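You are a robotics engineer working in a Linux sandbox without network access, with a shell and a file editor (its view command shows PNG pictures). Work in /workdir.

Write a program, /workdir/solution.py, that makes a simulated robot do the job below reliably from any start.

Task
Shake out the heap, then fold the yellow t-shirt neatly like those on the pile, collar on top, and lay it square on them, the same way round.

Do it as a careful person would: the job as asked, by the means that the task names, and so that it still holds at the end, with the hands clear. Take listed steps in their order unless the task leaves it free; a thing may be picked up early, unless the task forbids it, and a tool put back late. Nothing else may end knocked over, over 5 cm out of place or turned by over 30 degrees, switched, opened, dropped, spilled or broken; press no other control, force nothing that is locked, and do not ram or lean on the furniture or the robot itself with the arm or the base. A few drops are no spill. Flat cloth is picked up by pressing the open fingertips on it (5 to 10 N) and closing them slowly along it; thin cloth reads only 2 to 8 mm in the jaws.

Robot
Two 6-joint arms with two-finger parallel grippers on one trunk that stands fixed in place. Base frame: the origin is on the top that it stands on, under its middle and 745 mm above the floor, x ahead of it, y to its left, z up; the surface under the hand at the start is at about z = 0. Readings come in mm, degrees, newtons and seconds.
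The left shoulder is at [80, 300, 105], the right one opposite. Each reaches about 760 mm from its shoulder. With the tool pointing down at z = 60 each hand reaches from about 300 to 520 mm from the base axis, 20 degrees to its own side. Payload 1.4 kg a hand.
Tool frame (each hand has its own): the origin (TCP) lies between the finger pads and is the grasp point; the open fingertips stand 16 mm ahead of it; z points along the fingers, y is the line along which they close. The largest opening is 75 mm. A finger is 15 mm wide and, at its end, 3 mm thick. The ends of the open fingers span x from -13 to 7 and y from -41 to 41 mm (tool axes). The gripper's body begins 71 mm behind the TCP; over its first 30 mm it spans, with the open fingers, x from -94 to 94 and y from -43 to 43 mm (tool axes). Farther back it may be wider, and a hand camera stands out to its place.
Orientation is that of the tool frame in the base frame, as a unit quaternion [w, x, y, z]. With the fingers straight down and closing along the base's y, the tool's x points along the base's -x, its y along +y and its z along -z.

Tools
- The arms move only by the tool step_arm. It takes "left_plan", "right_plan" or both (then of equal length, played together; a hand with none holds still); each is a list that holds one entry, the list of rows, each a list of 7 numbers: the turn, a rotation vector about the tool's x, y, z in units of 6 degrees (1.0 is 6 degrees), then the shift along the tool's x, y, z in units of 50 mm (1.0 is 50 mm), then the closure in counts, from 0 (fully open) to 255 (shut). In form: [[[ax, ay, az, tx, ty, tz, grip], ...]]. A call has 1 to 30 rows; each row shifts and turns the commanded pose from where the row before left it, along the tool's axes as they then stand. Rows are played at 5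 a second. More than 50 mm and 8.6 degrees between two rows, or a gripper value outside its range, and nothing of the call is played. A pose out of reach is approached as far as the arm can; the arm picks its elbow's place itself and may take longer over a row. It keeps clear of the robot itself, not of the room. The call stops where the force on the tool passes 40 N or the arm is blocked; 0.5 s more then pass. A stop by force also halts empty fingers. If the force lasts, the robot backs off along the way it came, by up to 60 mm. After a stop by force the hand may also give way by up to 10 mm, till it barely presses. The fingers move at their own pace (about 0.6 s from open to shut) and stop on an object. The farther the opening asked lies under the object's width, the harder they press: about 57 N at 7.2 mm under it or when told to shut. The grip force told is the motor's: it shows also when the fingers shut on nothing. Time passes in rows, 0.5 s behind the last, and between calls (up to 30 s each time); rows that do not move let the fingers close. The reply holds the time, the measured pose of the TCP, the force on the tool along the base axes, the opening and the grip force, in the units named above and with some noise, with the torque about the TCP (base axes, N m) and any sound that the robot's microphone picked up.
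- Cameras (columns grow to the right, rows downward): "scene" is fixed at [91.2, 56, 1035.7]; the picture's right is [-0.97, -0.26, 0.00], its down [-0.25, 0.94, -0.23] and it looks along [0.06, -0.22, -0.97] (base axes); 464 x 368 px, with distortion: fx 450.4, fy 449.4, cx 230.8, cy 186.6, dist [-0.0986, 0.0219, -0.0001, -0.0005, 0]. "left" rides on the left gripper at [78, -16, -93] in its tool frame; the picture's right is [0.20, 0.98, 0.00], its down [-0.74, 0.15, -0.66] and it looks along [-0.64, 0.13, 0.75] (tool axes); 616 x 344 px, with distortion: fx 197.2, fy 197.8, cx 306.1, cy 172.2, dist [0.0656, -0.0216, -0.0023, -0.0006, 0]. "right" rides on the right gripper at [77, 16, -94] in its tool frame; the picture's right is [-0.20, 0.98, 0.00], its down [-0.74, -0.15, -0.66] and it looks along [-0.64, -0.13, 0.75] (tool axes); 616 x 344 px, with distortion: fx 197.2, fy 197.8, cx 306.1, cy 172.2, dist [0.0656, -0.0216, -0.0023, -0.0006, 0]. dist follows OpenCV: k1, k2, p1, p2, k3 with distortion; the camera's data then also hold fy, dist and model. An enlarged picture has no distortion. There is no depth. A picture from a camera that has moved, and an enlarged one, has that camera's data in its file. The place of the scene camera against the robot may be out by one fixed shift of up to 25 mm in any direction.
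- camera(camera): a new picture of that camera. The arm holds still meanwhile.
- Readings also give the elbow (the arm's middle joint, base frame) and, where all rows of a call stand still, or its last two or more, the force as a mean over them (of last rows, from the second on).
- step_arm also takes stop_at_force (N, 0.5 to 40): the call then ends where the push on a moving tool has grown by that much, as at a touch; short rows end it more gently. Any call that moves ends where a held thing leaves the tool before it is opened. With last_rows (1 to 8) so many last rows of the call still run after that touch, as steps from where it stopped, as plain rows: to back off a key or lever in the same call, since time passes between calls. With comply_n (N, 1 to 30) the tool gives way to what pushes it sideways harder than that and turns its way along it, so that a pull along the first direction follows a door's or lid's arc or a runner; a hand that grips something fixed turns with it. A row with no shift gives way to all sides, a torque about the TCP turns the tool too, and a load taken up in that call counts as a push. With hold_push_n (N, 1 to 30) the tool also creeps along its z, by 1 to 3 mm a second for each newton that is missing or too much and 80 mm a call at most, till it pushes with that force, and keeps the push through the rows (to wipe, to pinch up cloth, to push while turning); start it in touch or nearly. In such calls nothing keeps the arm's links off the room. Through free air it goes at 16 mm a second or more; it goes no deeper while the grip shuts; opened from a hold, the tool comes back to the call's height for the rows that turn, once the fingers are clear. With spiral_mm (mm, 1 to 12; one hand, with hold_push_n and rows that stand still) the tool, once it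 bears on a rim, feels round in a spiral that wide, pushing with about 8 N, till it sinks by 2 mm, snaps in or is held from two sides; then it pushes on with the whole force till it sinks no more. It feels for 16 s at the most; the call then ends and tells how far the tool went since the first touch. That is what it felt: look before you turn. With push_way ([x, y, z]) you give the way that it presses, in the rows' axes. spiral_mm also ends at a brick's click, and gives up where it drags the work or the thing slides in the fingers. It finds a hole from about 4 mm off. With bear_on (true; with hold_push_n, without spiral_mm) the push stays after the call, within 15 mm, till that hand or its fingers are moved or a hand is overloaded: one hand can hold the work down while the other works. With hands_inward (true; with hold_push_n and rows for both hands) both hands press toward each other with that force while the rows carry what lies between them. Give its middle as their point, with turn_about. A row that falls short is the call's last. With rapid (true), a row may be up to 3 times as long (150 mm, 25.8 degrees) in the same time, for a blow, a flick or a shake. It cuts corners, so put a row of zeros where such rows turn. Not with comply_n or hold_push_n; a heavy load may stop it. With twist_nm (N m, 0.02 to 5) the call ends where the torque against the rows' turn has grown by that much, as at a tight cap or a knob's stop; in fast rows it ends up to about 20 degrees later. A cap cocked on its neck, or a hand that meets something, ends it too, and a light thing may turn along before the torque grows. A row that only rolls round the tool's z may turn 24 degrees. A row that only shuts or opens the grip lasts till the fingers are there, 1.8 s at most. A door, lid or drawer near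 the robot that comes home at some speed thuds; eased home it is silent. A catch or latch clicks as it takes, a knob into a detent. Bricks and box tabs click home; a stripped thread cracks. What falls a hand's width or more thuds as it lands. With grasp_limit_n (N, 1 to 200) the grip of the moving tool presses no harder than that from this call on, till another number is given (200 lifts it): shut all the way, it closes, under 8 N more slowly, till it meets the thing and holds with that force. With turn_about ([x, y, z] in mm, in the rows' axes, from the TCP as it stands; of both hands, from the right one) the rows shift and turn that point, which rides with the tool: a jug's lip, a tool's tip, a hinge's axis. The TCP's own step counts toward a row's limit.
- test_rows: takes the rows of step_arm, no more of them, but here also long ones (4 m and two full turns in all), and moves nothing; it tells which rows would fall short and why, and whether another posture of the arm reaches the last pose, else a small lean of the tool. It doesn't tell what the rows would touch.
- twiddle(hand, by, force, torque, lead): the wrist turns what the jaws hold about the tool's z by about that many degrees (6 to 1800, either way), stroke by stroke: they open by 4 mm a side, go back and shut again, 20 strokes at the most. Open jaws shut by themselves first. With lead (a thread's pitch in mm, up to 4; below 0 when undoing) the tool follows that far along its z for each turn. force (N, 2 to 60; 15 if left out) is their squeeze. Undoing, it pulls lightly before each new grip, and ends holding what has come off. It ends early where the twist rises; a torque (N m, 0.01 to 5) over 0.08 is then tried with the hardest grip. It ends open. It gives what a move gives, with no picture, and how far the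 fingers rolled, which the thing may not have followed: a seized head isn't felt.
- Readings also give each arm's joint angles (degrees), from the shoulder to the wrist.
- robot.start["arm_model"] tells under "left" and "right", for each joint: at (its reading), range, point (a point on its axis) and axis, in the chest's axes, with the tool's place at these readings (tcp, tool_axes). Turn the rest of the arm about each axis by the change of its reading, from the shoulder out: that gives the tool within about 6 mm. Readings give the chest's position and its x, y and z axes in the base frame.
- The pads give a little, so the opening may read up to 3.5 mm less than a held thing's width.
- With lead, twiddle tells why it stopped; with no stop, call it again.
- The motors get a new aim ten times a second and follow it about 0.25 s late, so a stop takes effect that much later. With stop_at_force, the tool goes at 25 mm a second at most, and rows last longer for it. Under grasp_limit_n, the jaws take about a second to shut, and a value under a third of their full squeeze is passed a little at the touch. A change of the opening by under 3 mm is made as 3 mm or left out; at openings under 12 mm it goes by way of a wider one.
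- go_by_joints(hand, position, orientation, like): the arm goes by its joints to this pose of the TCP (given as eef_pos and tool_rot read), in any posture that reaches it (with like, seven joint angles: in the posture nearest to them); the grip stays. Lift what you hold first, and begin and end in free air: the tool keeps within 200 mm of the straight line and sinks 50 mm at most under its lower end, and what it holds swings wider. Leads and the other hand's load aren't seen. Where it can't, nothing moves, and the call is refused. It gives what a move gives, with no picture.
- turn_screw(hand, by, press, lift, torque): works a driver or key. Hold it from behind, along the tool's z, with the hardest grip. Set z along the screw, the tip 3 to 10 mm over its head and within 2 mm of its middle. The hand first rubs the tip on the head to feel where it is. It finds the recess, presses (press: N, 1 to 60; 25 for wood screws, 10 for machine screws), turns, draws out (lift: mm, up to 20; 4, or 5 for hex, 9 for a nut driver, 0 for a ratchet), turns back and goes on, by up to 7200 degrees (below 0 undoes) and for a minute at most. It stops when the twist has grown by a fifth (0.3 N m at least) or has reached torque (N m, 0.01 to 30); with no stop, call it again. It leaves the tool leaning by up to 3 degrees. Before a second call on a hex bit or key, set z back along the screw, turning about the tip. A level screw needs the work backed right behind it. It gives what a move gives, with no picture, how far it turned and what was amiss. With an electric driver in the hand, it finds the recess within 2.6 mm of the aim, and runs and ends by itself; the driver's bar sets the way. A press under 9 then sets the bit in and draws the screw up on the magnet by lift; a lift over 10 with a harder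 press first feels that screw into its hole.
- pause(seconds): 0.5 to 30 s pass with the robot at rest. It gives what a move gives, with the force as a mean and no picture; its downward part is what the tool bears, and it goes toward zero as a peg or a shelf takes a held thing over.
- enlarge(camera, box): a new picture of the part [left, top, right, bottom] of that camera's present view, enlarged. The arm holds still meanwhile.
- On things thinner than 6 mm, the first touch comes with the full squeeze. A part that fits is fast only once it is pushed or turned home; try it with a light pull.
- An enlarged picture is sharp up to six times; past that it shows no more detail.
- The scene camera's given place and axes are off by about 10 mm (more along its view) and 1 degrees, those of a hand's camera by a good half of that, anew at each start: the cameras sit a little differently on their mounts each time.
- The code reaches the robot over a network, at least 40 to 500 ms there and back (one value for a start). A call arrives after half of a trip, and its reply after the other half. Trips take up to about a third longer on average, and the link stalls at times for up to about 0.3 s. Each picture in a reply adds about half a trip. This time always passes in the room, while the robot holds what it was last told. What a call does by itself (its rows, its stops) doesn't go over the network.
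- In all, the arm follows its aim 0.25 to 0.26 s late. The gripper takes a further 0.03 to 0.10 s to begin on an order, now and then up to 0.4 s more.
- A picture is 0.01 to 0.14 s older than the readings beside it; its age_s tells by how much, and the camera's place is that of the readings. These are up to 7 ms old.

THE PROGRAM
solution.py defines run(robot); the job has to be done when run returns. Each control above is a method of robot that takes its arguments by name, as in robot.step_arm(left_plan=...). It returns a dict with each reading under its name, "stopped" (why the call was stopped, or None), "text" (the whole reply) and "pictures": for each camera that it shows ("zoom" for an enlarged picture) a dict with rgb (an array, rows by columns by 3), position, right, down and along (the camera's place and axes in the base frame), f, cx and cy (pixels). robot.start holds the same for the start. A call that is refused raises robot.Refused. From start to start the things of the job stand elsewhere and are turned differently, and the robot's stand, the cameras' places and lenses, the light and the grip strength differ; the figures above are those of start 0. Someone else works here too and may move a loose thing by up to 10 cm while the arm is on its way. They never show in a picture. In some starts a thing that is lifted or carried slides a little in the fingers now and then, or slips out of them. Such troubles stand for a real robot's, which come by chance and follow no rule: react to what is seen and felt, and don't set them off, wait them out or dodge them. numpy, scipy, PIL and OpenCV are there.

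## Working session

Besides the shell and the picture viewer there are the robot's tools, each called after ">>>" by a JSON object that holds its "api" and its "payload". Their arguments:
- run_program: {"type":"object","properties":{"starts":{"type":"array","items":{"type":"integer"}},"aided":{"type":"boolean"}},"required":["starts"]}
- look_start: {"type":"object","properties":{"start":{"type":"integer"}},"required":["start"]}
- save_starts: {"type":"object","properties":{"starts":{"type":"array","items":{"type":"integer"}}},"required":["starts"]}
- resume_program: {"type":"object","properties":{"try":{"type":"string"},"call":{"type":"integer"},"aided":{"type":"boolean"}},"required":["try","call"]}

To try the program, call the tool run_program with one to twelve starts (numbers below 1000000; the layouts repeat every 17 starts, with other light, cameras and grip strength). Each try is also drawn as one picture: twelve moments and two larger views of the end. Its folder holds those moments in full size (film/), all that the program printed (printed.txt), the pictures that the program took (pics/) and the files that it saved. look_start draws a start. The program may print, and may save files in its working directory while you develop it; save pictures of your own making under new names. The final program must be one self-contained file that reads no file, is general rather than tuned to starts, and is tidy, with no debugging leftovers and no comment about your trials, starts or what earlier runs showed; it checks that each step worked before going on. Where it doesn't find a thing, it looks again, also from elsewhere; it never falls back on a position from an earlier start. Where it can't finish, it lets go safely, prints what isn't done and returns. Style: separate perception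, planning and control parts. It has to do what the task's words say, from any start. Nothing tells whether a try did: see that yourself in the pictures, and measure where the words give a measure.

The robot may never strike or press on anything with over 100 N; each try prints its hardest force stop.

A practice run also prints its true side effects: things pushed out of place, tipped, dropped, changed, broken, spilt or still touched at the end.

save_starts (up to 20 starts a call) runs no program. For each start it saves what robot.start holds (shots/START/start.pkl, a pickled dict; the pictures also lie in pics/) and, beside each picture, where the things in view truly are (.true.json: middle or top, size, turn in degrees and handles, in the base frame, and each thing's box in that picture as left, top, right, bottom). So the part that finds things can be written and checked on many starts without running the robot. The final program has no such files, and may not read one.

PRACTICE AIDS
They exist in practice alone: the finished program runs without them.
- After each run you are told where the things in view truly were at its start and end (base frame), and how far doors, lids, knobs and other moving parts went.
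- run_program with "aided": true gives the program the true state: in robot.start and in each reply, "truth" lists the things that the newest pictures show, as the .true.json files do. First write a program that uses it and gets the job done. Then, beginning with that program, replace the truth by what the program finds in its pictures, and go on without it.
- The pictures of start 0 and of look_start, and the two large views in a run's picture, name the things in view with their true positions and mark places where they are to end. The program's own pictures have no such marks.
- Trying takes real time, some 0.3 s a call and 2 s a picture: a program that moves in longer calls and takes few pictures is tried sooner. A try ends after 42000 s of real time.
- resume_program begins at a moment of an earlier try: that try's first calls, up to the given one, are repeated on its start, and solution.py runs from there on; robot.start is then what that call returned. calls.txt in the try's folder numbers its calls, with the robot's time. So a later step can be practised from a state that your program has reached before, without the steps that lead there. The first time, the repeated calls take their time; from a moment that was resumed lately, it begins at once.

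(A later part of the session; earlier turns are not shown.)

```bash
cd /workdir; cat src/c_reach.py
```

```text
from g_shirt import *
# =============================================================================
# Planning: the arms' reach and paths
# =============================================================================
# A pose is (x, y, z, spin, lean_x, lean_y): the tool points down, is spun about the
# vertical, and is then leant so that the fingers point towards (lean_x, lean_y).

UPPER_ARM, FOREARM, FOREARM_OFFSET, WRIST_LINK = 264.0, 245.0, 60.0, 74.0
TOOL_LENGTH, TOOL_OFFSET, FINGERTIP, OPEN, EMPTY_GAP = 166.3, 44.0, 16.0, 75.0, 0.4
SHOULDER_HEIGHT, SHOULDER_OFFSET = 105.0, 20.0
JOINT_LIMITS = np.array([[-140.0, -60.0, 0.0, -85.5, -78.0, -115.0], [140.0, 115.0, 170.0, 85.5, 78.0, 115.0]])
UP = np.array([0.0, 0.0, 1.0, 0.0, 0.0, 0.0])
LEAN_STEP = 6.0
LEANS = np.stack(np.meshgrid(*[np.arange(-120.0, 121.0, LEAN_STEP)] * 2, indexing="ij"), -1)


def foot(hand):
    return np.array([60.0, 300.0 * SIDE[hand]])


def pose(xy, z, spin, tilt=0.0):
    """A pose whose fingers close along a level line, tilted about that line."""
    return np.array([xy[0], xy[1], z, spin, *(tilt * direction(spin))])


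def tool_axes(poses):
    poses = np.asarray(poses, float)
    flat = poses.reshape(-1, 6)
    spin = np.radians(flat[:, 3])
    down = np.zeros((len(flat), 3, 3))
    down[:, 0, 0], down[:, 1, 0] = -np.cos(spin), -np.sin(spin)
    down[:, 0, 1], down[:, 1, 1] = -np.sin(spin), np.cos(spin)
    down[:, 2, 2] = -1.0
    lean = Rotation.from_rotvec(np.c_[flat[:, 5], -flat[:, 4], np.zeros(len(flat))], degrees=True)
    return (lean.as_matrix() @ down).reshape(poses.shape[:-1] + (3, 3))


def on_tips(poses):
    """The poses moved back so that the fingertips, not the TCP, are at their points."""
    poses = np.array(poses, float)
    axes = tool_axes(poses)
    poses[..., :3] -= FINGERTIP * axes[..., 2]
    poses[..., 2] += 5.5 * abs(axes[..., 2, 0])
    return poses


def tips_of(poses):
    return poses[..., :3] + FINGERTIP * tool_axes(poses)[..., 2]


def stroked(poses, shift, cant):
    """The poses with their fingertips shifted along the line of closing, and canted farther that way."""
    line, poses = direction(poses[..., 3] + 90).T, poses.copy()
    poses[..., :2] += (shift - FINGERTIP * np.radians(cant)) * line
    poses[..., 4:] += cant * line
    return poses


def obliquity(skew):
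    """How much longer a stroke has to be that is turned by that angle."""
    return 1 / np.maximum(abs(np.cos(np.radians(skew))), 0.75)


def pose_from_axes(position, axes, near_spin):
    lean = unit(axes[:2, 2]) * np.degrees(np.arccos(np.clip(-axes[2, 2], -1, 1)))
    down = Rotation.from_rotvec([-lean[1], lean[0], 0.0], degrees=True).as_matrix() @ axes
    return np.array([*position, near_spin + wrap(bearing(-down[:2, 0]) - near_spin), *lean])


def dot(a, b):
    return np.einsum("...i,...i", a, b)


def arm_plane(swing):
    """The level directions along and across the arm, and a function for the directions in its plane."""
    out = np.stack([np.cos(swing), np.sin(swing), np.zeros_like(swing)], -1)
    across = np.stack([-out[..., 1], out[..., 0], out[..., 2]], -1)
    return out, across, lambda angle: np.sin(angle)[..., None] * out + np.cos(angle)[..., None] * UP[:3]


def joint_angles(hand, tcp, axes):
    """Inverse kinematics: the six joint angles in radians, and the room left to full stretch and to the arm's axis."""
    x, y, z = axes[..., 0], axes[..., 1], axes[..., 2]
    rel = tcp - TOOL_OFFSET * x - TOOL_LENGTH * z - [*foot(hand), SHOULDER_HEIGHT]
    swing = np.arctan2(rel[..., 1], rel[..., 0])
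    out, across, ray = arm_plane(swing)
    pitch = np.arctan2(-z[..., 2], dot(z, out))
    radius = np.hypot(rel[..., 0], rel[..., 1])
    r, h = radius - SHOULDER_OFFSET - WRIST_LINK * np.cos(pitch), rel[..., 2] + WRIST_LINK * np.sin(pitch)
    span, fore = np.hypot(r, h), np.hypot(FOREARM, FOREARM_OFFSET)
    bend = np.arccos(np.clip((span**2 - UPPER_ARM**2 - fore**2) / (2 * UPPER_ARM * fore), -1, 1))
    shoulder = np.arctan2(r, h) - np.arctan2(fore * np.sin(bend), UPPER_ARM + fore * np.cos(bend))
    elbow = bend + np.arctan2(FOREARM_OFFSET, FOREARM)
    back = ray(pitch)
    angles = [swing, shoulder, elbow, pitch - shoulder - elbow + np.pi / 2, np.arcsin(np.clip(dot(z, across), -1, 1)),
              np.arctan2(dot(y, back), -dot(x, back))]
    return np.stack(angles, -1), np.minimum((UPPER_ARM + fore - 5 - span) / 2, (radius - 70) / 4)


def linkage(hand, angles):
    """Forward kinematics: the TCP, the tool's axes, and the centres of balls that cover the arm."""
    swing, shoulder, elbow, nod, yaw, roll = np.moveaxis(angles, -1, 0)
    out, across, ray = arm_plane(swing)
    base = np.array([*foot(hand), SHOULDER_HEIGHT])
    joint = base + SHOULDER_OFFSET * out + UPPER_ARM * ray(shoulder)
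    along, ahead, back = ray(shoulder + elbow), ray(shoulder + elbow + nod), ray(shoulder + elbow + nod - np.pi / 2)
    bar = joint + FOREARM_OFFSET * ray(shoulder + elbow - np.pi / 2)
    wrist = bar + FOREARM * along + WRIST_LINK * ahead
    yaw, roll = yaw[..., None], roll[..., None]
    z, aside = np.cos(yaw) * ahead + np.sin(yaw) * across, np.cos(yaw) * across - np.sin(yaw) * ahead
    x, y = np.sin(roll) * aside - np.cos(roll) * back, np.cos(roll) * aside + np.sin(roll) * back
    tcp = wrist + TOOL_OFFSET * x + TOOL_LENGTH * z
    balls = [joint, bar + 54 * along, bar + 140 * along, bar + FOREARM * along, wrist + 65 * back, wrist,
             tcp - TOOL_OFFSET * x - 100 * z, tcp + 78 * x - 16 * SIDE[hand] * y - 93 * z, tcp - 20 * x - 45 * z,
             (base + joint) / 2]
    return tcp, np.stack([x, y, z], -1), np.stack(balls, -2)


def offset_tool(hand, tcp, axes, offsets):
    """Where the tool is when each joint is turned on by its offset."""
    angles = joint_angles(hand, tcp, axes)[0]
    moved, turned_axes, _ = linkage(hand, angles + offsets)
    return tcp + moved - linkage(hand, angles)[0], turned_axes


BALL_RADII = np.array([57.0, 50.0, 42.0, 48.0, 44.0, 40.0, 58.0, 30.0, 38.0, 48.0])
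ARM_GAP = 22.0
HAND_BALLS, HAND_RADII, CAMERA_BALL = slice(6, 9), np.array([60.0, 30.0, 55.0]), 7


def resample(path, ticks):
    return np.stack([np.interp(ticks, np.arange(len(path)), column) for column in path.T], 1)


class Cell:
    """The space that the arms keep to: off the wall ahead, the mast, and the wall and shelf at the sides."""
    FRONT, BACK, FLANK = 630.0, -170.0, 425.0
    EAVES, HEADROOM = 188.0, np.array([400.0, 388.0, 378.0, 372.0, 362.0, 362.0, 345.0, 380.0, 365.0, 400.0])

    def __init__(self):
        self.open_side, self.pile = 0.0, None
        self.offsets = {hand: np.zeros(6) for hand in SIDE}

    def clearance(self, hand, balls):
        x, y, z = balls[..., 0], balls[..., 1], balls[..., 2]
        aside = np.where(y * self.open_side > 0, 0.0, abs(y)) + BALL_RADII
        room = np.minimum.reduce([
            self.FRONT - x - BALL_RADII, x - BALL_RADII - self.BACK, self.FLANK - aside,
            np.maximum(self.EAVES - aside, self.HEADROOM - z), np.hypot(x, y) - BALL_RADII - 35.0, z - BALL_RADII + 8.0])
        if self.pile:
            beside = np.maximum(abs(self.pile.local(balls[..., :2]) - FOLDED_MIDDLE) - FOLDED_SIZE / 2, 0)
            room = np.minimum(room, np.hypot(np.linalg.norm(beside, axis=-1), np.maximum(z - PILE_TOP, 0)) - BALL_RADII + 4.0)
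        grip = balls[..., HAND_BALLS, :]
        x, y, z = grip[..., 0], grip[..., 1], grip[..., 2]
        base = np.array([*foot(hand), 105.0])
        upper = balls[..., :1, :] - base
        share = np.clip(((grip - base) * upper).sum(-1) / (upper**2).sum(-1), 0, 1)
        beyond_plate = np.maximum(abs(np.stack([x, abs(y), z], -1) - [60.0, 300.0, 0.0]) - [36.0, 100.0, 20.0], 0)
        own = np.minimum.reduce([
            np.linalg.norm(grip - base - share[..., None] * upper, axis=-1) - 72.0,
            np.hypot(np.hypot(x - 60.0, abs(y) - 300.0), np.maximum(z - 105.0, 0)) - 76.0,
            np.linalg.norm(beyond_plate, axis=-1) - 38.0,
            np.hypot(np.maximum(np.hypot(x, y) - 55.0, 0), np.maximum(z - 30.0, 0)) - 35.0]) - HAND_RADII
        return np.minimum(room.min(-1), own.min(-1))

    def strain(self, hand, poses, other=None):
        """0 where a pose is comfortable, 1 at the edge of what is allowed, and more beyond it."""
        angles, room = joint_angles(hand, poses[..., :3], tool_axes(poses))
        motors = np.degrees(angles - self.offsets[hand])
        room = np.minimum(room, np.minimum(motors - JOINT_LIMITS[0], JOINT_LIMITS[1] - motors).min(-1))
        balls = linkage(hand, angles)[2]
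        gap = self.clearance(hand, balls)
        if other is not None:
            centres, radii = other
            square = ((balls**2).sum(-1)[..., None] + (centres**2).sum(-1)[..., None, :]
                      - 2 * balls @ np.swapaxes(centres, -1, -2))
            between = np.sqrt(np.maximum(square, 0)) - BALL_RADII[:, None] - radii
            gap = np.minimum(gap, between.min((-1, -2)) - ARM_GAP)
        return np.maximum(np.maximum(1 - room / 5.0, 1 - gap / 10.0), 0.0)

    @staticmethod
    def obstacle(hand, poses):
        return linkage(hand, joint_angles(hand, poses[..., :3], tool_axes(poses))[0])[2], BALL_RADII

    def choices(self, hand, tip, spin, slack=(0, 0), cants=(0.0,), lean=(0.0, 0.0), stroke=(0.0, 0.0)):
        """Poses with the fingertips at a point that can also make a stroke along the line of closing.

        Gives pairs of poses, before and after that, and their costs, cheapest first. A cant raises one of the fingers.
        """
        heading = bearing(tip[:2] - foot(hand))
        spins, tilt, cant = np.reshape(np.meshgrid(spin + np.arange(min(slack), max(slack) + 1, 9), range(-52, 45, 8), cants), (3, -1))
        leans = tilt * direction(spins) + cant * direction(spins + 90)
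        poses = on_tips(np.c_[np.tile(tip, (len(spins), 1)), spins, leans.T])
        pairs = np.stack([poses, stroked(poses, stroke[0] * obliquity(spins - spin)[:, None], stroke[1]) - 4 * UP], 1)
        strain = self.strain(hand, pairs).max(1)
        cost = (4 * strain**2 + 1.5 * np.minimum(self.strain(hand, pairs[:, 1] + 70 * UP), 1) + ((spins - spin) / 27)**2
                + ((poses[:, 4:] - lean)**2).sum(1) / 40**2 + ((spins - heading) / 110)**2)
        order = [k for k in np.argsort(cost) if strain[k] < 0.85 and abs(spins[k] - heading) < 160]
        return pairs[order], cost[order]

    def gaps(self, lefts, rights):
        """The gap between the arms for each pose of the left hand with each pose of the right one."""
        others = self.obstacle("right", rights)[0].reshape(-1, 3)
        return np.array([(cdist(balls, others).reshape(len(balls), len(rights), -1) - BALL_RADII[:, None, None] - BALL_RADII)
                         .min((0, 2)) for balls in self.obstacle("left", lefts)[0]])

    def matches(self, choices, now):
        """Ways to pick one pose for each hand with the arms clear of each other, as (cost, poses), cheapest first."""
        both = {hand: choices.get(hand, (np.tile(now[hand], (1, 2, 1)), np.zeros(1))) for hand in SIDE}
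        (lefts, left_cost), (rights, right_cost) = both.values()
        if not len(lefts) or not len(rights):
            return []
        gap = np.minimum(*(self.gaps(lefts[:, k], rights[:, k]) for k in (0, 1)))
        cost = np.where(gap > ARM_GAP + 3, left_cost[:, None] + right_cost + np.maximum(2.5 - gap / 20, 0), np.inf)
        best = zip(*np.unravel_index(np.argsort(cost, axis=None)[:40], cost.shape))
        return [(cost[i, j], {hand: both[hand][0][k, 0] for hand, k in zip(SIDE, (i, j)) if hand in choices})
                for i, j in best if np.isfinite(cost[i, j])]

    def lean_path(self, hand, path, firm, other):
        """Leans the tool along a path as little as is needed; `firm` marks poses to be kept as they are."""
        if self.strain(hand, path, other).max() < 0.7:
            return path
        shape = LEANS.shape[:2]
        effort = (LEANS**2).sum(-1) / 900.0
        steps = [(i, j) for i in (-1, 0, 1) for j in (-1, 0, 1)]
        pinned = np.flatnonzero(firm)
        total, trace = np.zeros(shape), []
        for k, p in enumerate(path):
            trial = np.broadcast_to(p, shape + (6,)).copy()
            trial[..., 4:] += LEANS
            usable = abs(LEANS).max(-1) <= LEAN_STEP * abs(pinned - k).min()
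            usable &= (np.linalg.norm(trial[..., 4:], axis=-1) < 112) & (trial[..., 4:] @ unit(p[:2] - foot(hand)) > -45)
            usable |= effort == 0
            strain = self.strain(hand, trial[usable], (other[0][k], other[1]))
            cost = np.full(shape, 1e9)
            cost[usable] = effort[usable] + 10 * strain**2 + 300 * np.maximum(strain - 0.8, 0)
            padded = np.pad(total, 1, constant_values=1e12)
            options = np.stack([padded[1 + i:1 + i + shape[0], 1 + j:1 + j + shape[1]] + 1.0 * (i * i + j * j)
                                for i, j in steps])
            trace.append(options.argmin(0))
            total = cost + options.min(0)
        node, leans = np.unravel_index(total.argmin(), shape), []
        for came in trace[::-1]:
            leans.append(LEANS[node])
            node = tuple(np.add(node, steps[came[node]]))
        rough, smooth = path.copy(), path.copy()
        rough[:, 4:] += leans[::-1]
        smooth[:, 4:] += ndimage.gaussian_filter1d(np.array(leans[::-1]), 1.2, axis=0, mode="nearest")
        fine = (self.strain(hand, smooth, other) < np.maximum(self.strain(hand, rough, other), 0.8)) & ~firm
        return np.where(fine[:, None], smooth, rough)

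    def worst_strain(self, now, paths):
        """The highest strain on the paths, not counting a strain that they start with and ease."""
        worst = 0.0
        for hand, path in paths.items():
            strain = self.strain(hand, path, self.obstacle(OTHER[hand], paths.get(OTHER[hand], now[OTHER[hand]])))
            eased = np.flatnonzero(strain <= 0.9)
            worst = max(worst, strain[eased[0] if len(eased) else -1:].max(), 2 * (strain.max() - max(strain[0], 0.5)))
        return worst

    def plan(self, now, keys, firm_keys=(), step=16.0):
        """Fine paths through each moving hand's key poses, where the keys lie on them, and their worst strain."""
        keys = {hand: np.vstack([now[hand], *way]) for hand, way in keys.items()}
        counts = np.ceil(np.maximum(spacing(keys, step, step / 2), 1e-3))
        marks = np.r_[0, np.cumsum(counts)].astype(int)
        ticks = np.arange(marks[-1] + 1)
        firm = np.isin(ticks, [0, *marks[1:][list(firm_keys)]])
        paths = {hand: np.tile(now[hand], (len(ticks), 1)) for hand in SIDE}
        for hand, way in keys.items():
            paths[hand] = resample(way, np.interp(ticks, marks, np.arange(len(marks))))
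        order = sorted(keys, key=lambda hand: SIDE[hand] * self.open_side)
        for hand in order:
            other = paths[OTHER[hand]]
            first_of_two = len(order) == 2 and hand == order[0]
            obstacle = (other[:, None, :3], np.array([55.0])) if first_of_two else self.obstacle(OTHER[hand], other)
            paths[hand] = self.lean_path(hand, paths[hand], firm, obstacle)
        if len(order) == 2 and self.worst_strain(now, paths) > 1.0:
            for hand in order:
                paths[hand] = self.lean_path(hand, paths[hand], firm, self.obstacle(OTHER[hand], paths[OTHER[hand]]))
        paths = {hand: paths[hand] for hand in keys}
        return paths, marks, self.worst_strain(now, paths)

    def caution(self, now, paths):
        """For each step of the paths, 0 where the arms are far apart, rising to 1 where they pass closely."""
        left, right = (self.obstacle(hand, paths.get(hand, now[hand][None]))[0] for hand in SIDE)
        gap = (np.linalg.norm(left[:, :, None] - right[:, None], axis=-1) - BALL_RADII[:, None] - BALL_RADII).min((1, 2))
        return np.interp(np.minimum(gap[1:], gap[:-1]), [ARM_GAP + 10, ARM_GAP + 45], [1, 0])

    def rows(self, now, keys, firm_keys, pace, turn_pace):
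        """Clear paths with one pose a row, or None. `pace` is in mm a row: one value, or one for each key."""
        for step in (16.0, 7.0):
            paths, marks, strain = self.plan(now, keys, firm_keys, step)
            if strain <= 1.0:
                break
        else:
            return None
        least = self.caution(now, paths) * spacing(paths, 32.0, 10.0)
        for slowing in (1.0, 0.6, 0.35):
            ticks = [0.0]
            for first, last, speed in zip(marks, marks[1:], np.broadcast_to(pace, len(marks) - 1)):
                part = {hand: path[first:last + 1] for hand, path in paths.items()}
                length = np.r_[0, np.cumsum(np.maximum(spacing(part, speed, turn_pace), least[first:last]) + 1e-9)] / slowing
                ticks += list(first + np.interp(np.linspace(0, length[-1], max(int(length[-1] + 0.95), 1) + 1)[1:],
                                                length, np.arange(len(length))))
            coarse = {hand: resample(path, ticks) for hand, path in paths.items()}
            between = {hand: resample(path, np.arange(0, len(path) - 0.9, 0.25)) for hand, path in coarse.items()}
            if self.worst_strain(now, between) <= 1.1:
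                return coarse
        return paths

    def hop(self, now, targets, height, detour):
        keys = {}
        for hand, target in targets.items():
            first, last = (p + max(height - p[2], 0.0) * UP for p in (now[hand], target))
            middle = (first + last) / 2
            middle[:2] += detour * ([420.0, 130.0 * SIDE[hand]] - middle[:2])
            keys[hand] = [first, middle, last, target]
        fresh = [k for k in range(4) if k == 3 or (detour or k != 1) and any(
            abs(way[k] - (way[3] if k else now[hand])).max() > 1 for hand, way in keys.items())]
        return self.rows(now, {hand: [way[k] for k in fresh] for hand, way in keys.items()}, [-1], 85.0, 20.0)

    def route(self, now, targets, height):
        """Legs that bring empty hands to their targets, together or one after the other, or None."""
        for level, detour in ((height, 0.0), (0.7 * height, 0.0), (height, 1.0), (0.7 * height, 0.7), (0.0, 0.0), (0.0, 0.7)):
            paths = self.hop(now, targets, level, detour)
            if paths is not None:
                return [paths]
        for hand in targets if len(targets) == 2 else ():
            first = self.route(now, {hand: targets[hand]}, height)
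            second = first and self.route({**now, hand: targets[hand]}, {OTHER[hand]: targets[OTHER[hand]]}, height)
            if second:
                return first + second
        return None


def spacing(paths, pace, turn_pace):
    """How many rows each step of these simultaneous paths takes."""
    steps = np.array([np.diff(path, axis=0) for path in paths.values()])
    return np.maximum(np.linalg.norm(steps[..., :3], axis=-1) / pace,
                      np.linalg.norm(steps[..., 3:], axis=-1) / turn_pace).max(0)
```

```bash
cd /workdir; cd tmp; cat fin.py | head -50; cat maps.py | head -40; cat lm.py; cat dry.sh; ls ../runs | tail -30
```

```text
# fin.py RUN [starts] : strip, packet and top, each in its own frame
import sys,re; from lm import *
run=sys.argv[1]; only=sys.argv[2].split(',') if len(sys.argv)>2 and sys.argv[2] else None; sc=float(sys.argv[3]) if len(sys.argv)>3 else .8; cols=[]
def frame_of(line,shape):
    a,b=shape-shape.mean(0),line-line.mean(0); h=np.degrees(np.arctan2((a[:,0]*b[:,1]-a[:,1]*b[:,0]).sum(),(a*b).sum())); return Frame(line.mean(0),h,shape.mean(0))
def cut(d,rec,shape,u0,u1,tx):
    F=frame_of(rec[2][1],shape); t=load(d+'/'+rec[0]); U,W=np.meshgrid(np.arange(u1,u0,-1/sc),np.arange(140,-140,-1/sc),indexing='ij')
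    P=(F.place(np.stack([U,W],-1))-MAP_ORIGIN).astype(np.float32); im=cv2.remap(t.rgb[...,::-1].copy(),P[...,1],P[...,0],cv2.INTER_CUBIC)
    for u,v in shape: cv2.circle(im,(int((140-v)*sc),int((u1-u)*sc)),1,(255,0,255),-1)
    cv2.putText(im,tx,(3,14),0,.5,(0,0,255),1); return im
for d in sorted(glob.glob(f'/workdir/runs/{run}_start*'),key=lambda r:int(r.split('start')[-1])):
    s=d.split('start')[-1]
    if only and s not in only: continue
    M=stream(d+'/maps.pkl'); col=[]; S=pattern((1,-1))
    for names,shape,u0,u1 in ((('side','tuck'),S,-25,460),(('half',),FOLDED,180,465),(('top',),PILED,175,475)):
        R=[m for m in M if m[0][8:-4] in names and len(m[2])>1 and len(m[2][1])==len(shape)]
        col.append(cut(d,R[-1],shape,u0,u1,s+' '+R[-1][0][8:-4]) if R else np.zeros((len(np.arange(u1,u0,-1/sc)),len(np.arange(140,-140,-1/sc)),3),np.uint8))
    if col[-1].any() or only: cols.append(np.vstack(col))
cv2.imwrite('/workdir/tmp/a.png',np.hstack(cols))
# maps.py RUNGLOB [namepattern] [cols] [scale] [x0 x1 y0 y1]
import sys,glob,fnmatch; sys.path.insert(0,'/workdir/src')
from b_sight import *
from dev import stream
a=sys.argv; pats=(a[2] if len(a)>2 else '*').split(','); cols=int(a[3]) if len(a)>3 else 4; sc=float(a[4]) if len(a)>4 else .5
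x0,x1,y0,y1=map(int,a[5:9]) if len(a)>5 else (60,640,-380,380)
ds=[]
for g in a[1].split(','): ds+=sorted(glob.glob('/workdir/tmp/'+g if g[0] in 'fs' else f'/workdir/runs/{g}' + ('' if 'start' in g else '_*')),key=lambda r:int(r.split('start')[-1].split('_')[0]))
def px(p): return (int((y1-p[1])*sc),int((x1-p[0])*sc))
ims=[]
for d in ds:
    try: M=stream(d+'/maps.pkl')
    except FileNotFoundError: continue
    if pats==['last']: M=M[-1:]
    for f,marks,lines,truth in M:
        if pats!=['last'] and not any(fnmatch.fnmatch(f,f'*{p}*') for p in pats): continue
        im=cv2.imread(d+'/'+f); X=700; Y=480
        im=cv2.resize(im[X-x1:X-x0,Y-y1:Y-y0],None,fx=sc,fy=sc,interpolation=cv2.INTER_AREA if sc<1 else cv2.INTER_CUBIC)
        for l in lines[1:]: cv2.polylines(im,[np.array([px(p) for p in l])],True,(255,0,255),1)
        for p in marks: cv2.circle(im,px(p),2,(0,0,255),-1)
        tx=d.split('start')[-1]+' '+f[4:-4]
        for t in truth or []:
            if 'yellow' in t['name']:
                tx+=f" {t['lies_open']}"
                for p,n in zip(t['own_corners']+[t['neck']],'hiBAN'): u=px(p); cv2.putText(im,n,(u[0]-4,u[1]+4),0,.4,(200,0,0),1)
        cv2.putText(im,tx,(3,14),0,.5,(0,0,255),1); ims.append(im)
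while len(ims)%cols: ims.append(ims[0]*0)
cv2.imwrite('/workdir/tmp/a.png',np.vstack([np.hstack(ims[i:i+cols]) for i in range(0,len(ims),cols)]))
import sys,glob,time; sys.path.insert(0,'/workdir/src')
from g_shirt import *
from dev import stream
class T(TableMap):
    def __init__(s): pass
def load(f):
    t=T(); t.rgb=np.zeros(MAP_SHAPE+(3,),np.uint8); t.rgb[120:,420:1380]=cv2.imread(f)[::-1,::-1,::-1]; t.seen=ndimage.binary_closing(t.rgb.max(-1)>0,iterations=2); return t
def each(pat,names=None):
    for d in sorted(glob.glob('/workdir/runs/'+pat),key=lambda r:(r.split('_')[0],int(r.split('start')[-1].split('_')[0]))):
        try: M=stream(d+'/maps.pkl')
        except FileNotFoundError: continue
        for f,marks,lines,truth in M:
            if names and f[8:-4] not in names: continue
            y=[t for t in truth or [] if 'yellow' in t['name']]
            yield d.split('/')[-1]+' '+f[4:-4],load(d+'/'+f),y[0] if y else None
class Sheet:
    def __init__(s,sc=.5,box=(60,640,-380,380)): s.ims=[]; s.sc=sc; s.box=box
    def add(s,rgb,text='',pts=(),pts2=(),box=None):
        x0,x1,y0,y1=[int(v) for v in (box if box is not None else s.box)]; P=400
        im=np.pad(rgb,((P,P),(P,P),(0,0)))[x0+140+P:x1+140+P,y0+900+P:y1+900+P][::-1,::-1,::-1]
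        im=cv2.resize(np.ascontiguousarray(im),None,fx=s.sc,fy=s.sc,interpolation=cv2.INTER_AREA if s.sc<1 else cv2.INTER_CUBIC)
        for q,c,r in ((pts,(0,0,255),1),(pts2,(255,0,0),3)):
            for p in q: cv2.circle(im,(int((y1-p[1]-.5)*s.sc),int((x1-p[0]-.5)*s.sc)),r,c,-1)
        for k,t in enumerate(text.split('\n')): cv2.putText(im,t,(3,14+14*k),0,.45,(0,0,200),1)
        s.ims.append(im)
    def save(s,cols=4,name='a'):
        h=max(i.shape[0] for i in s.ims); w=max(i.shape[1] for i in s.ims); ims=[np.pad(i,((0,h-i.shape[0]),(0,w-i.shape[1]),(0,0))) for i in s.ims]
        while len(ims)%cols: ims.append(ims[0]*0)
        cv2.imwrite(f'/workdir/tmp/{name}.png',np.vstack([np.hstack(ims[i:i+cols]) for i in range(0,len(ims),cols)]))
import json,pickle
def picture(f):
    p={k:(np.array(v) if isinstance(v,list) else v) for k,v in json.load(open(f[:-4]+'.json')).items()}; p['rgb']=cv2.imread(f)[...,::-1]; return p
def side_of(s): return 1 if s%17 in (3,4,6,7,9,10,14,16) else -1
def synth(points,F,flower=False):
    t=T(); t.rgb=np.full(MAP_SHAPE+(3,),150,np.uint8); t.seen=np.ones(MAP_SHAPE,bool)
    cv2.fillPoly(t.rgb,[(F.place(points)-MAP_ORIGIN)[:,::-1].round().astype(np.int32)],(240,200,50))
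    if flower: cv2.circle(t.rgb,tuple(int(v) for v in (F.place(FLOWER)-MAP_ORIGIN)[::-1]),35,(90,110,230),-1)
    return Cloth([t])
np.set_printoptions(precision=1,suppress=True,linewidth=200)
def explain(C,now,paths,every=2):
    from c_reach import joint_angles,tool_axes,linkage,BALL_RADII,JOINT_LIMITS
    n=len(next(iter(paths.values())))
    for k in range(0,n,every):
        o=''; B={}; bad=False
        for h in SIDE:
            p=paths[h][k] if h in paths else now[h]; a,room=joint_angles(h,p[:3],tool_axes(p)); B[h]=linkage(h,a)[2]; d=np.degrees(a); m=np.minimum(d-JOINT_LIMITS[0],JOINT_LIMITS[1]-d)
            cl=C.clearance(h,B[h]); bad|=min(m.min(),room,cl)<0
            o+=f" {p.round().astype(int).tolist()} j{m.argmin()+1}:{m.min():.0f} rm{room:.0f} cl{cl:.0f} |"
        G=np.linalg.norm(B['left'][:,None]-B['right'],axis=-1)-BALL_RADII[:,None]-BALL_RADII
        if bad or G.min()<23 or k==0 or k>=n-every: print(k,o,round(G.min()),[int(v) for v in np.unravel_index(G.argmin(),G.shape)])
cd /workdir; a=("$@"); n=$(( (${#a[@]}+1)/2 )); (python tmp/fake.py ${a[@]:0:n} > tmp/o1.txt 2>&1 & python tmp/fake.py ${a[@]:n} > tmp/o2.txt 2>&1; wait); cat tmp/o1.txt tmp/o2.txt | cut -c1-330
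for s in "$@"; do grep -v "lies folded\|^ *$" tmp/f_start$s/out.txt | sed "s/^/$s /" | cut -c1-200; done
022_start4
022_start6
022_start7
022_start9
023_start0
024_start1
025_start0
025_start11
025_start14
025_start15
025_start2
025_start3
025_start4
025_start5
025_start6
025_start7
025_start8
025_start9
026_start0
026_start10
026_start11
026_start14
026_start2
026_start3
026_start4
026_start5
026_start6
026_start7
026_start8
026_start9
```

```bash
cd /workdir/tmp; python maps.py 026 sidehang 4 0.7 120 640 -330 330; ls ../runs/026_start4
```

```text
calls.txt
film
film.png
keep.pkl
log.txt
map_042_heap.png
map_060_cuff.png
map_103_cuff.png
map_119_p1.png
map_129_hem.png
map_164_hem.png
map_180_p2.png
map_190_sidehang.png
map_205_p3.png
map_213_side.png
map_230_p4.png
map_238_half.png
map_240_pile.png
map_251_pile.png
map_267_p5.png
map_275_top.png
maps.pkl
pics
printed.txt
probe_1_held_left.jpg
probe_1_held_right.jpg
probe_1_mid_left.jpg
probe_1_mid_right.jpg
probe_1_opened_left.jpg
probe_1_opened_right.jpg
probe_1_pinched_left.jpg
probe_1_pinched_right.jpg
probe_2_held_left.jpg
probe_2_held_right.jpg
probe_2_mid_left.jpg
probe_2_opened_left.jpg
probe_2_opened_right.jpg
probe_2_pinched_left.jpg
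probe_2_pinched_right.jpg
probe_3_held_left.jpg
probe_3_held_right.jpg
probe_3_mid_left.jpg
probe_3_mid_right.jpg
probe_3_opened_left.jpg
probe_3_opened_right.jpg
probe_3_pinched_left.jpg
probe_3_pinched_right.jpg
probe_4_held_left.jpg
probe_4_held_right.jpg
probe_4_mid_left.jpg
probe_4_mid_right.jpg
probe_4_opened_left.jpg
probe_4_opened_right.jpg
probe_4_pinched_left.jpg
probe_4_pinched_right.jpg
probe_5_held_left.jpg
probe_5_held_right.jpg
probe_5_mid_left.jpg
probe_5_mid_right.jpg
probe_5_opened_left.jpg
probe_5_opened_right.jpg
probe_5_pinched_left.jpg
probe_5_pinched_right.jpg
probe_6_above.jpg
probe_6_home.jpg
recs.pkl
solution.py
```

View /workdir/tmp/a.png

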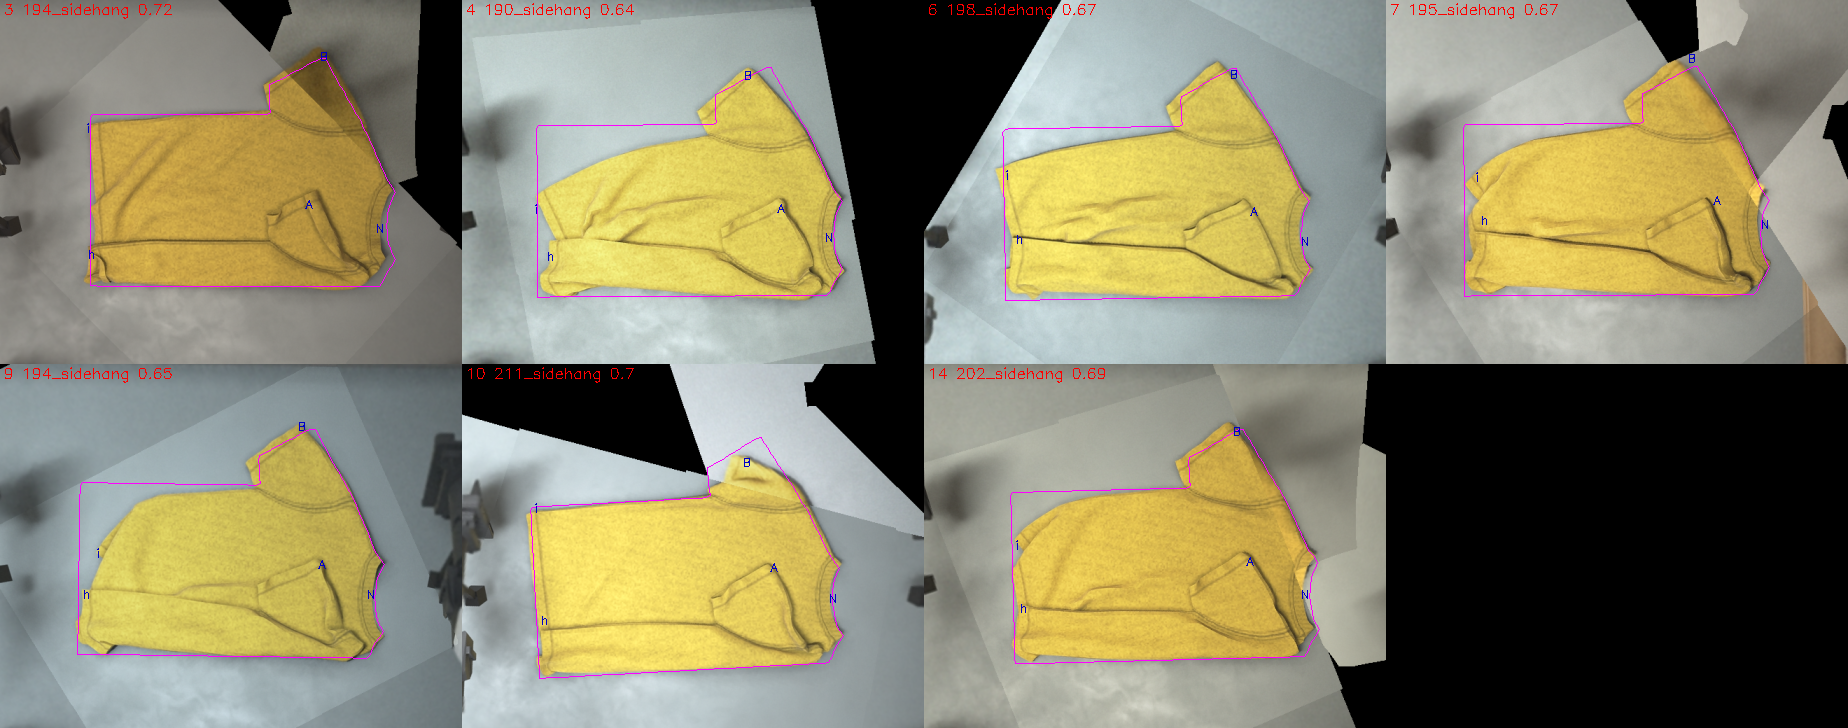

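```bash
cd /workdir/tmp; cat ed.py; cat g2.py | head -30; grep -h "located sidehang\|located side\|located half\|located tuck" ../runs/026_start{3,4,6,7,9,10,14}/log.txt; grep -h "# take\|# span" ../runs/026_start{3,4}/log.txt | cut -c1-330
```

```text
def sub(f,a,b):
    f='/workdir/src/'+f+'.py'; s=open(f).read(); assert s.count(a)==1,(f,a,s.count(a)); open(f,'w').write(s.replace(a,b))
def part(f,a,b,new):
    f='/workdir/src/'+f+'.py'; s=open(f).read(); i=s.index(a); j=s.index(b,i) if b else len(s); open(f,'w').write(s[:i]+new+s[j:])
from lm import *
from i_plans import *
import sys
rng=np.random.default_rng(1)
for g in (1,-1):
  for span,depth in ((130,36),(110,36),(100,36),(100,55),(110,55)):
    V.update(span=span,depth=depth); o=[]; rng=np.random.default_rng(1)
    for k in range(8):
        F=Frame(np.array([315,10+float(sys.argv[1])] if g>0 else [365,-8])+rng.normal(0,12,2),(-90 if g>0 else -2)+rng.normal(0,4),[210,0]); c=synth(FOLDED,F)
        P=Frame(np.array([150,600] if g>0 else [350,-550]),(0 if g>0 else 180)+rng.uniform(-18,18),FOLDED_MIDDLE)
        C=Cell(); C.open_side=g; now={h:park_pose(h) for h in SIDE}; r='-'
        for n,G in enumerate(itertools.islice(pile_places(c,P),8)):
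            C.pile=G
            if any(carries(C,now,stacking(c,F,G),45.)): r=f'{n}:{C.last_cost:.0f}'; break
        if r=='-':
            m=stacking(c,F,G); r+=str([sum(len(f) for f in pinches(C,now,dict(zip(hs,[x[0] for x in m])))) for hs in itertools.permutations(SIDE)])
        o.append(r)
    print(g,span,depth,o,flush=True)
  if len(sys.argv)>2: break
# located sidehang [317.4 200.8] -90.1 0.89 109697.0
# located side [297.8 200.4] -87.3 1.0 74455.0
# located half [293.3 196.6] -88.6 0.77 41316.0
# located sidehang [301.6 222.2] -89.7 0.57 94771.0
# located side [309.7 219.6] -92.4 0.84 68959.0
# located half [277.2 225.6] -87.6 0.79 40344.0
# located sidehang [296.6 214.6] -89.1 0.68 102361.0
# located side [289.1 213.4] -88.6 0.93 71182.0
# located half [296.3 210.2] -89.8 0.9 70654.0
# located half [285.2 217.6] -86.4 0.78 39593.0
# located sidehang [303.1 218. ] -89.7 0.63 101164.0
# located side [304.2 212.5] -91.8 0.93 73933.0
# located half [298.3 219.1] -91.4 0.76 44807.0
# located sidehang [311.5 217.7] -90.8 0.65 98848.0
# located side [313.4 206. ] -92.6 0.83 71555.0
# located tuck [311.1 211.2] -92.1 0.86 71440.0
# located half [330.  216.4] -96.3 0.81 39916.0
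# located sidehang [276.7 223.6] -86.9 0.91 106249.0
# located side [263.9 227. ] -86.8 0.99 73628.0
# located sidehang [297.4 202.1] -88.5 0.79 104205.0
# located side [287.3 193.6] -87.1 0.99 74425.0
# located tuck [270.6 195.8] -84.3 1.0 74737.0
# located half [279.9 197. ] -85.9 0.95 73345.0
# located half [274.5 198.8] -87.3 0.71 43725.0
# take {'left': array([171.7,  92.1,  16.9, -86.9,   1.1, -20. ]), 'right': array([300. , -64.2,  16.8,  -3.7, -12. ,   0.8])} {'left': array([549.4, 219.8, 454.2, -79.3,  98.1, -28.1]), 'right': array([549.6,  33.4, 455.4, -43.4, 103.2, -33. ])}
# span 473.1873424237177
# take {'left': array([455.7, 209. ,  16.7, -85.6,  -6.6, -12.5]), 'right': array([479.7, -99.1,  16.8,  85.4,  -5.9,  20.5])} {'left': array([549.5, 203. , 454.2, -81.2,  97.5, -19.3]), 'right': array([ 550. , -105.1,  454.2,   52.1,   91.3,  -48.6])}
# span 309.97504525839776
# take {'left': array([164.1,  86.6,  16.2, -75.4,   8.3,  -2. ]), 'right': array([524.4, 126.5,  15.3,  42.9,  32.2,  30. ])} {'left': array([549.2, 270.3, 454.2, -73.5,  99.2,  -6. ]), 'right': array([ 550. , -105.1,  457. ,  -50. ,   84.6,  -72.7])}
# span 379.3273563911727
# take {'left': array([441.8, 180. ,  16.2, -81.1,  -7.3,  -5.2]), 'right': array([ 539.2, -126.2,   16. ,   53.9,   14.8,   33.8])} {'right': array([ 254.1, -109.9,   24.5,  116.9,   51.9,    3.9]), 'left': array([343.1, 179.6,  24. , -99.1,  48. ,  -3.6])}
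# take {'left': array([360.8, 167.9,  16.4, -51.3,   9.3, -28.4]), 'right': array([230.1, 148.7,  16.4,  47.7,  26.6,  13.6])} {'left': array([ 383.3, -145.4,   33. ,   56.7,    8.5,  -19.9]), 'right': array([ 238.4, -167.1,   28.5,  -45.3,   20.1,   48. ])}
# take {'left': array([221.3, -50.6,  15.8,  19.4,  38.1,   0.1]), 'right': array([366.7, -43.8,  16. , 154.4,  -1.8, -13. ])} {'right': array([307.4,  59.6,  81.6, 106. ,  33.8,   5.5]), 'left': array([ 314.4,  208.9,   78.1, -110. ,   30. ,  -57.8])}
# take {'left': array([141.3,  51.2,  16.8, -80.2,   2. , -11.8]), 'right': array([298. , -73.7,  16.3,  38.6,  -3.1,  -2.5])} {'left': array([549.4, 220.8, 454.2, -79.2,  98.1, -27.9]), 'right': array([549.6,  32.4, 457.3, -13.1, 109.2, -21.8])}
# span 436.22417023103475
# take {'left': array([467.5, 190.8,  16.7, -80.3,  -5.4, -13.1]), 'right': array([ 471.4, -110.2,   16.8,   90.7,   -7.7,   19.9])} {'left': array([549.6, 195.3, 454.3, -81. ,  97.2, -20.8]), 'right': array([ 550. , -105.1,  454.2,   52.1,   83.1,  -50.7])}
# span 302.01902525539515
# take {'left': array([142.1,  67.4,  16.2, -51.8,   3.4,   7.8]), 'right': array([492.7, 144.8,  15.3,  48.5,  29.1,  33. ])} {'left': array([549.3, 267.8, 454.2, -73.8,  99.2,  -6.5]), 'right': array([ 550. , -105.1,  457. ,  -50. ,   84.6,  -72.7])}
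# span 376.7213774380255
# take {'left': array([401.5,  94.5,  16.2, -89.7,  -8. ,  -4. ]), 'right': array([513.1, -86.7,  16. ,  72.3,   3.3,  36.7])} {'right': array([257.3, -75.3,  24.4,  99.3,  45.4,  19.6]), 'left': array([356.4,  94.2,  26.6, -89.7,  34. ,  -3.8])}
# take {'left': array([356.1, 181. ,  16.4, -56.4,   6.8, -29.1]), 'right': array([236.2, 175.3,  16.4,  51.6,  25.6,  15.4])} {'left': array([ 358.6, -130.9,   33. ,   51.6,    6.7,  -20.6]), 'right': array([ 225.5, -145.1,   28.3,  -47.4,   16.4,   53.1])}
# take {'left': array([216.2, -25.5,  15.8,  29.4,  37.5,   6.8]), 'right': array([361.2, -14.4,  16. , 155.4,  -1.6, -13. ])} {'right': array([320. , 106.6,  79. , 114.8,  45.3,  16.5]), 'left': array([ 328.1,  255.8,   79.3, -110.2,   35.4,  -42.9])}
```

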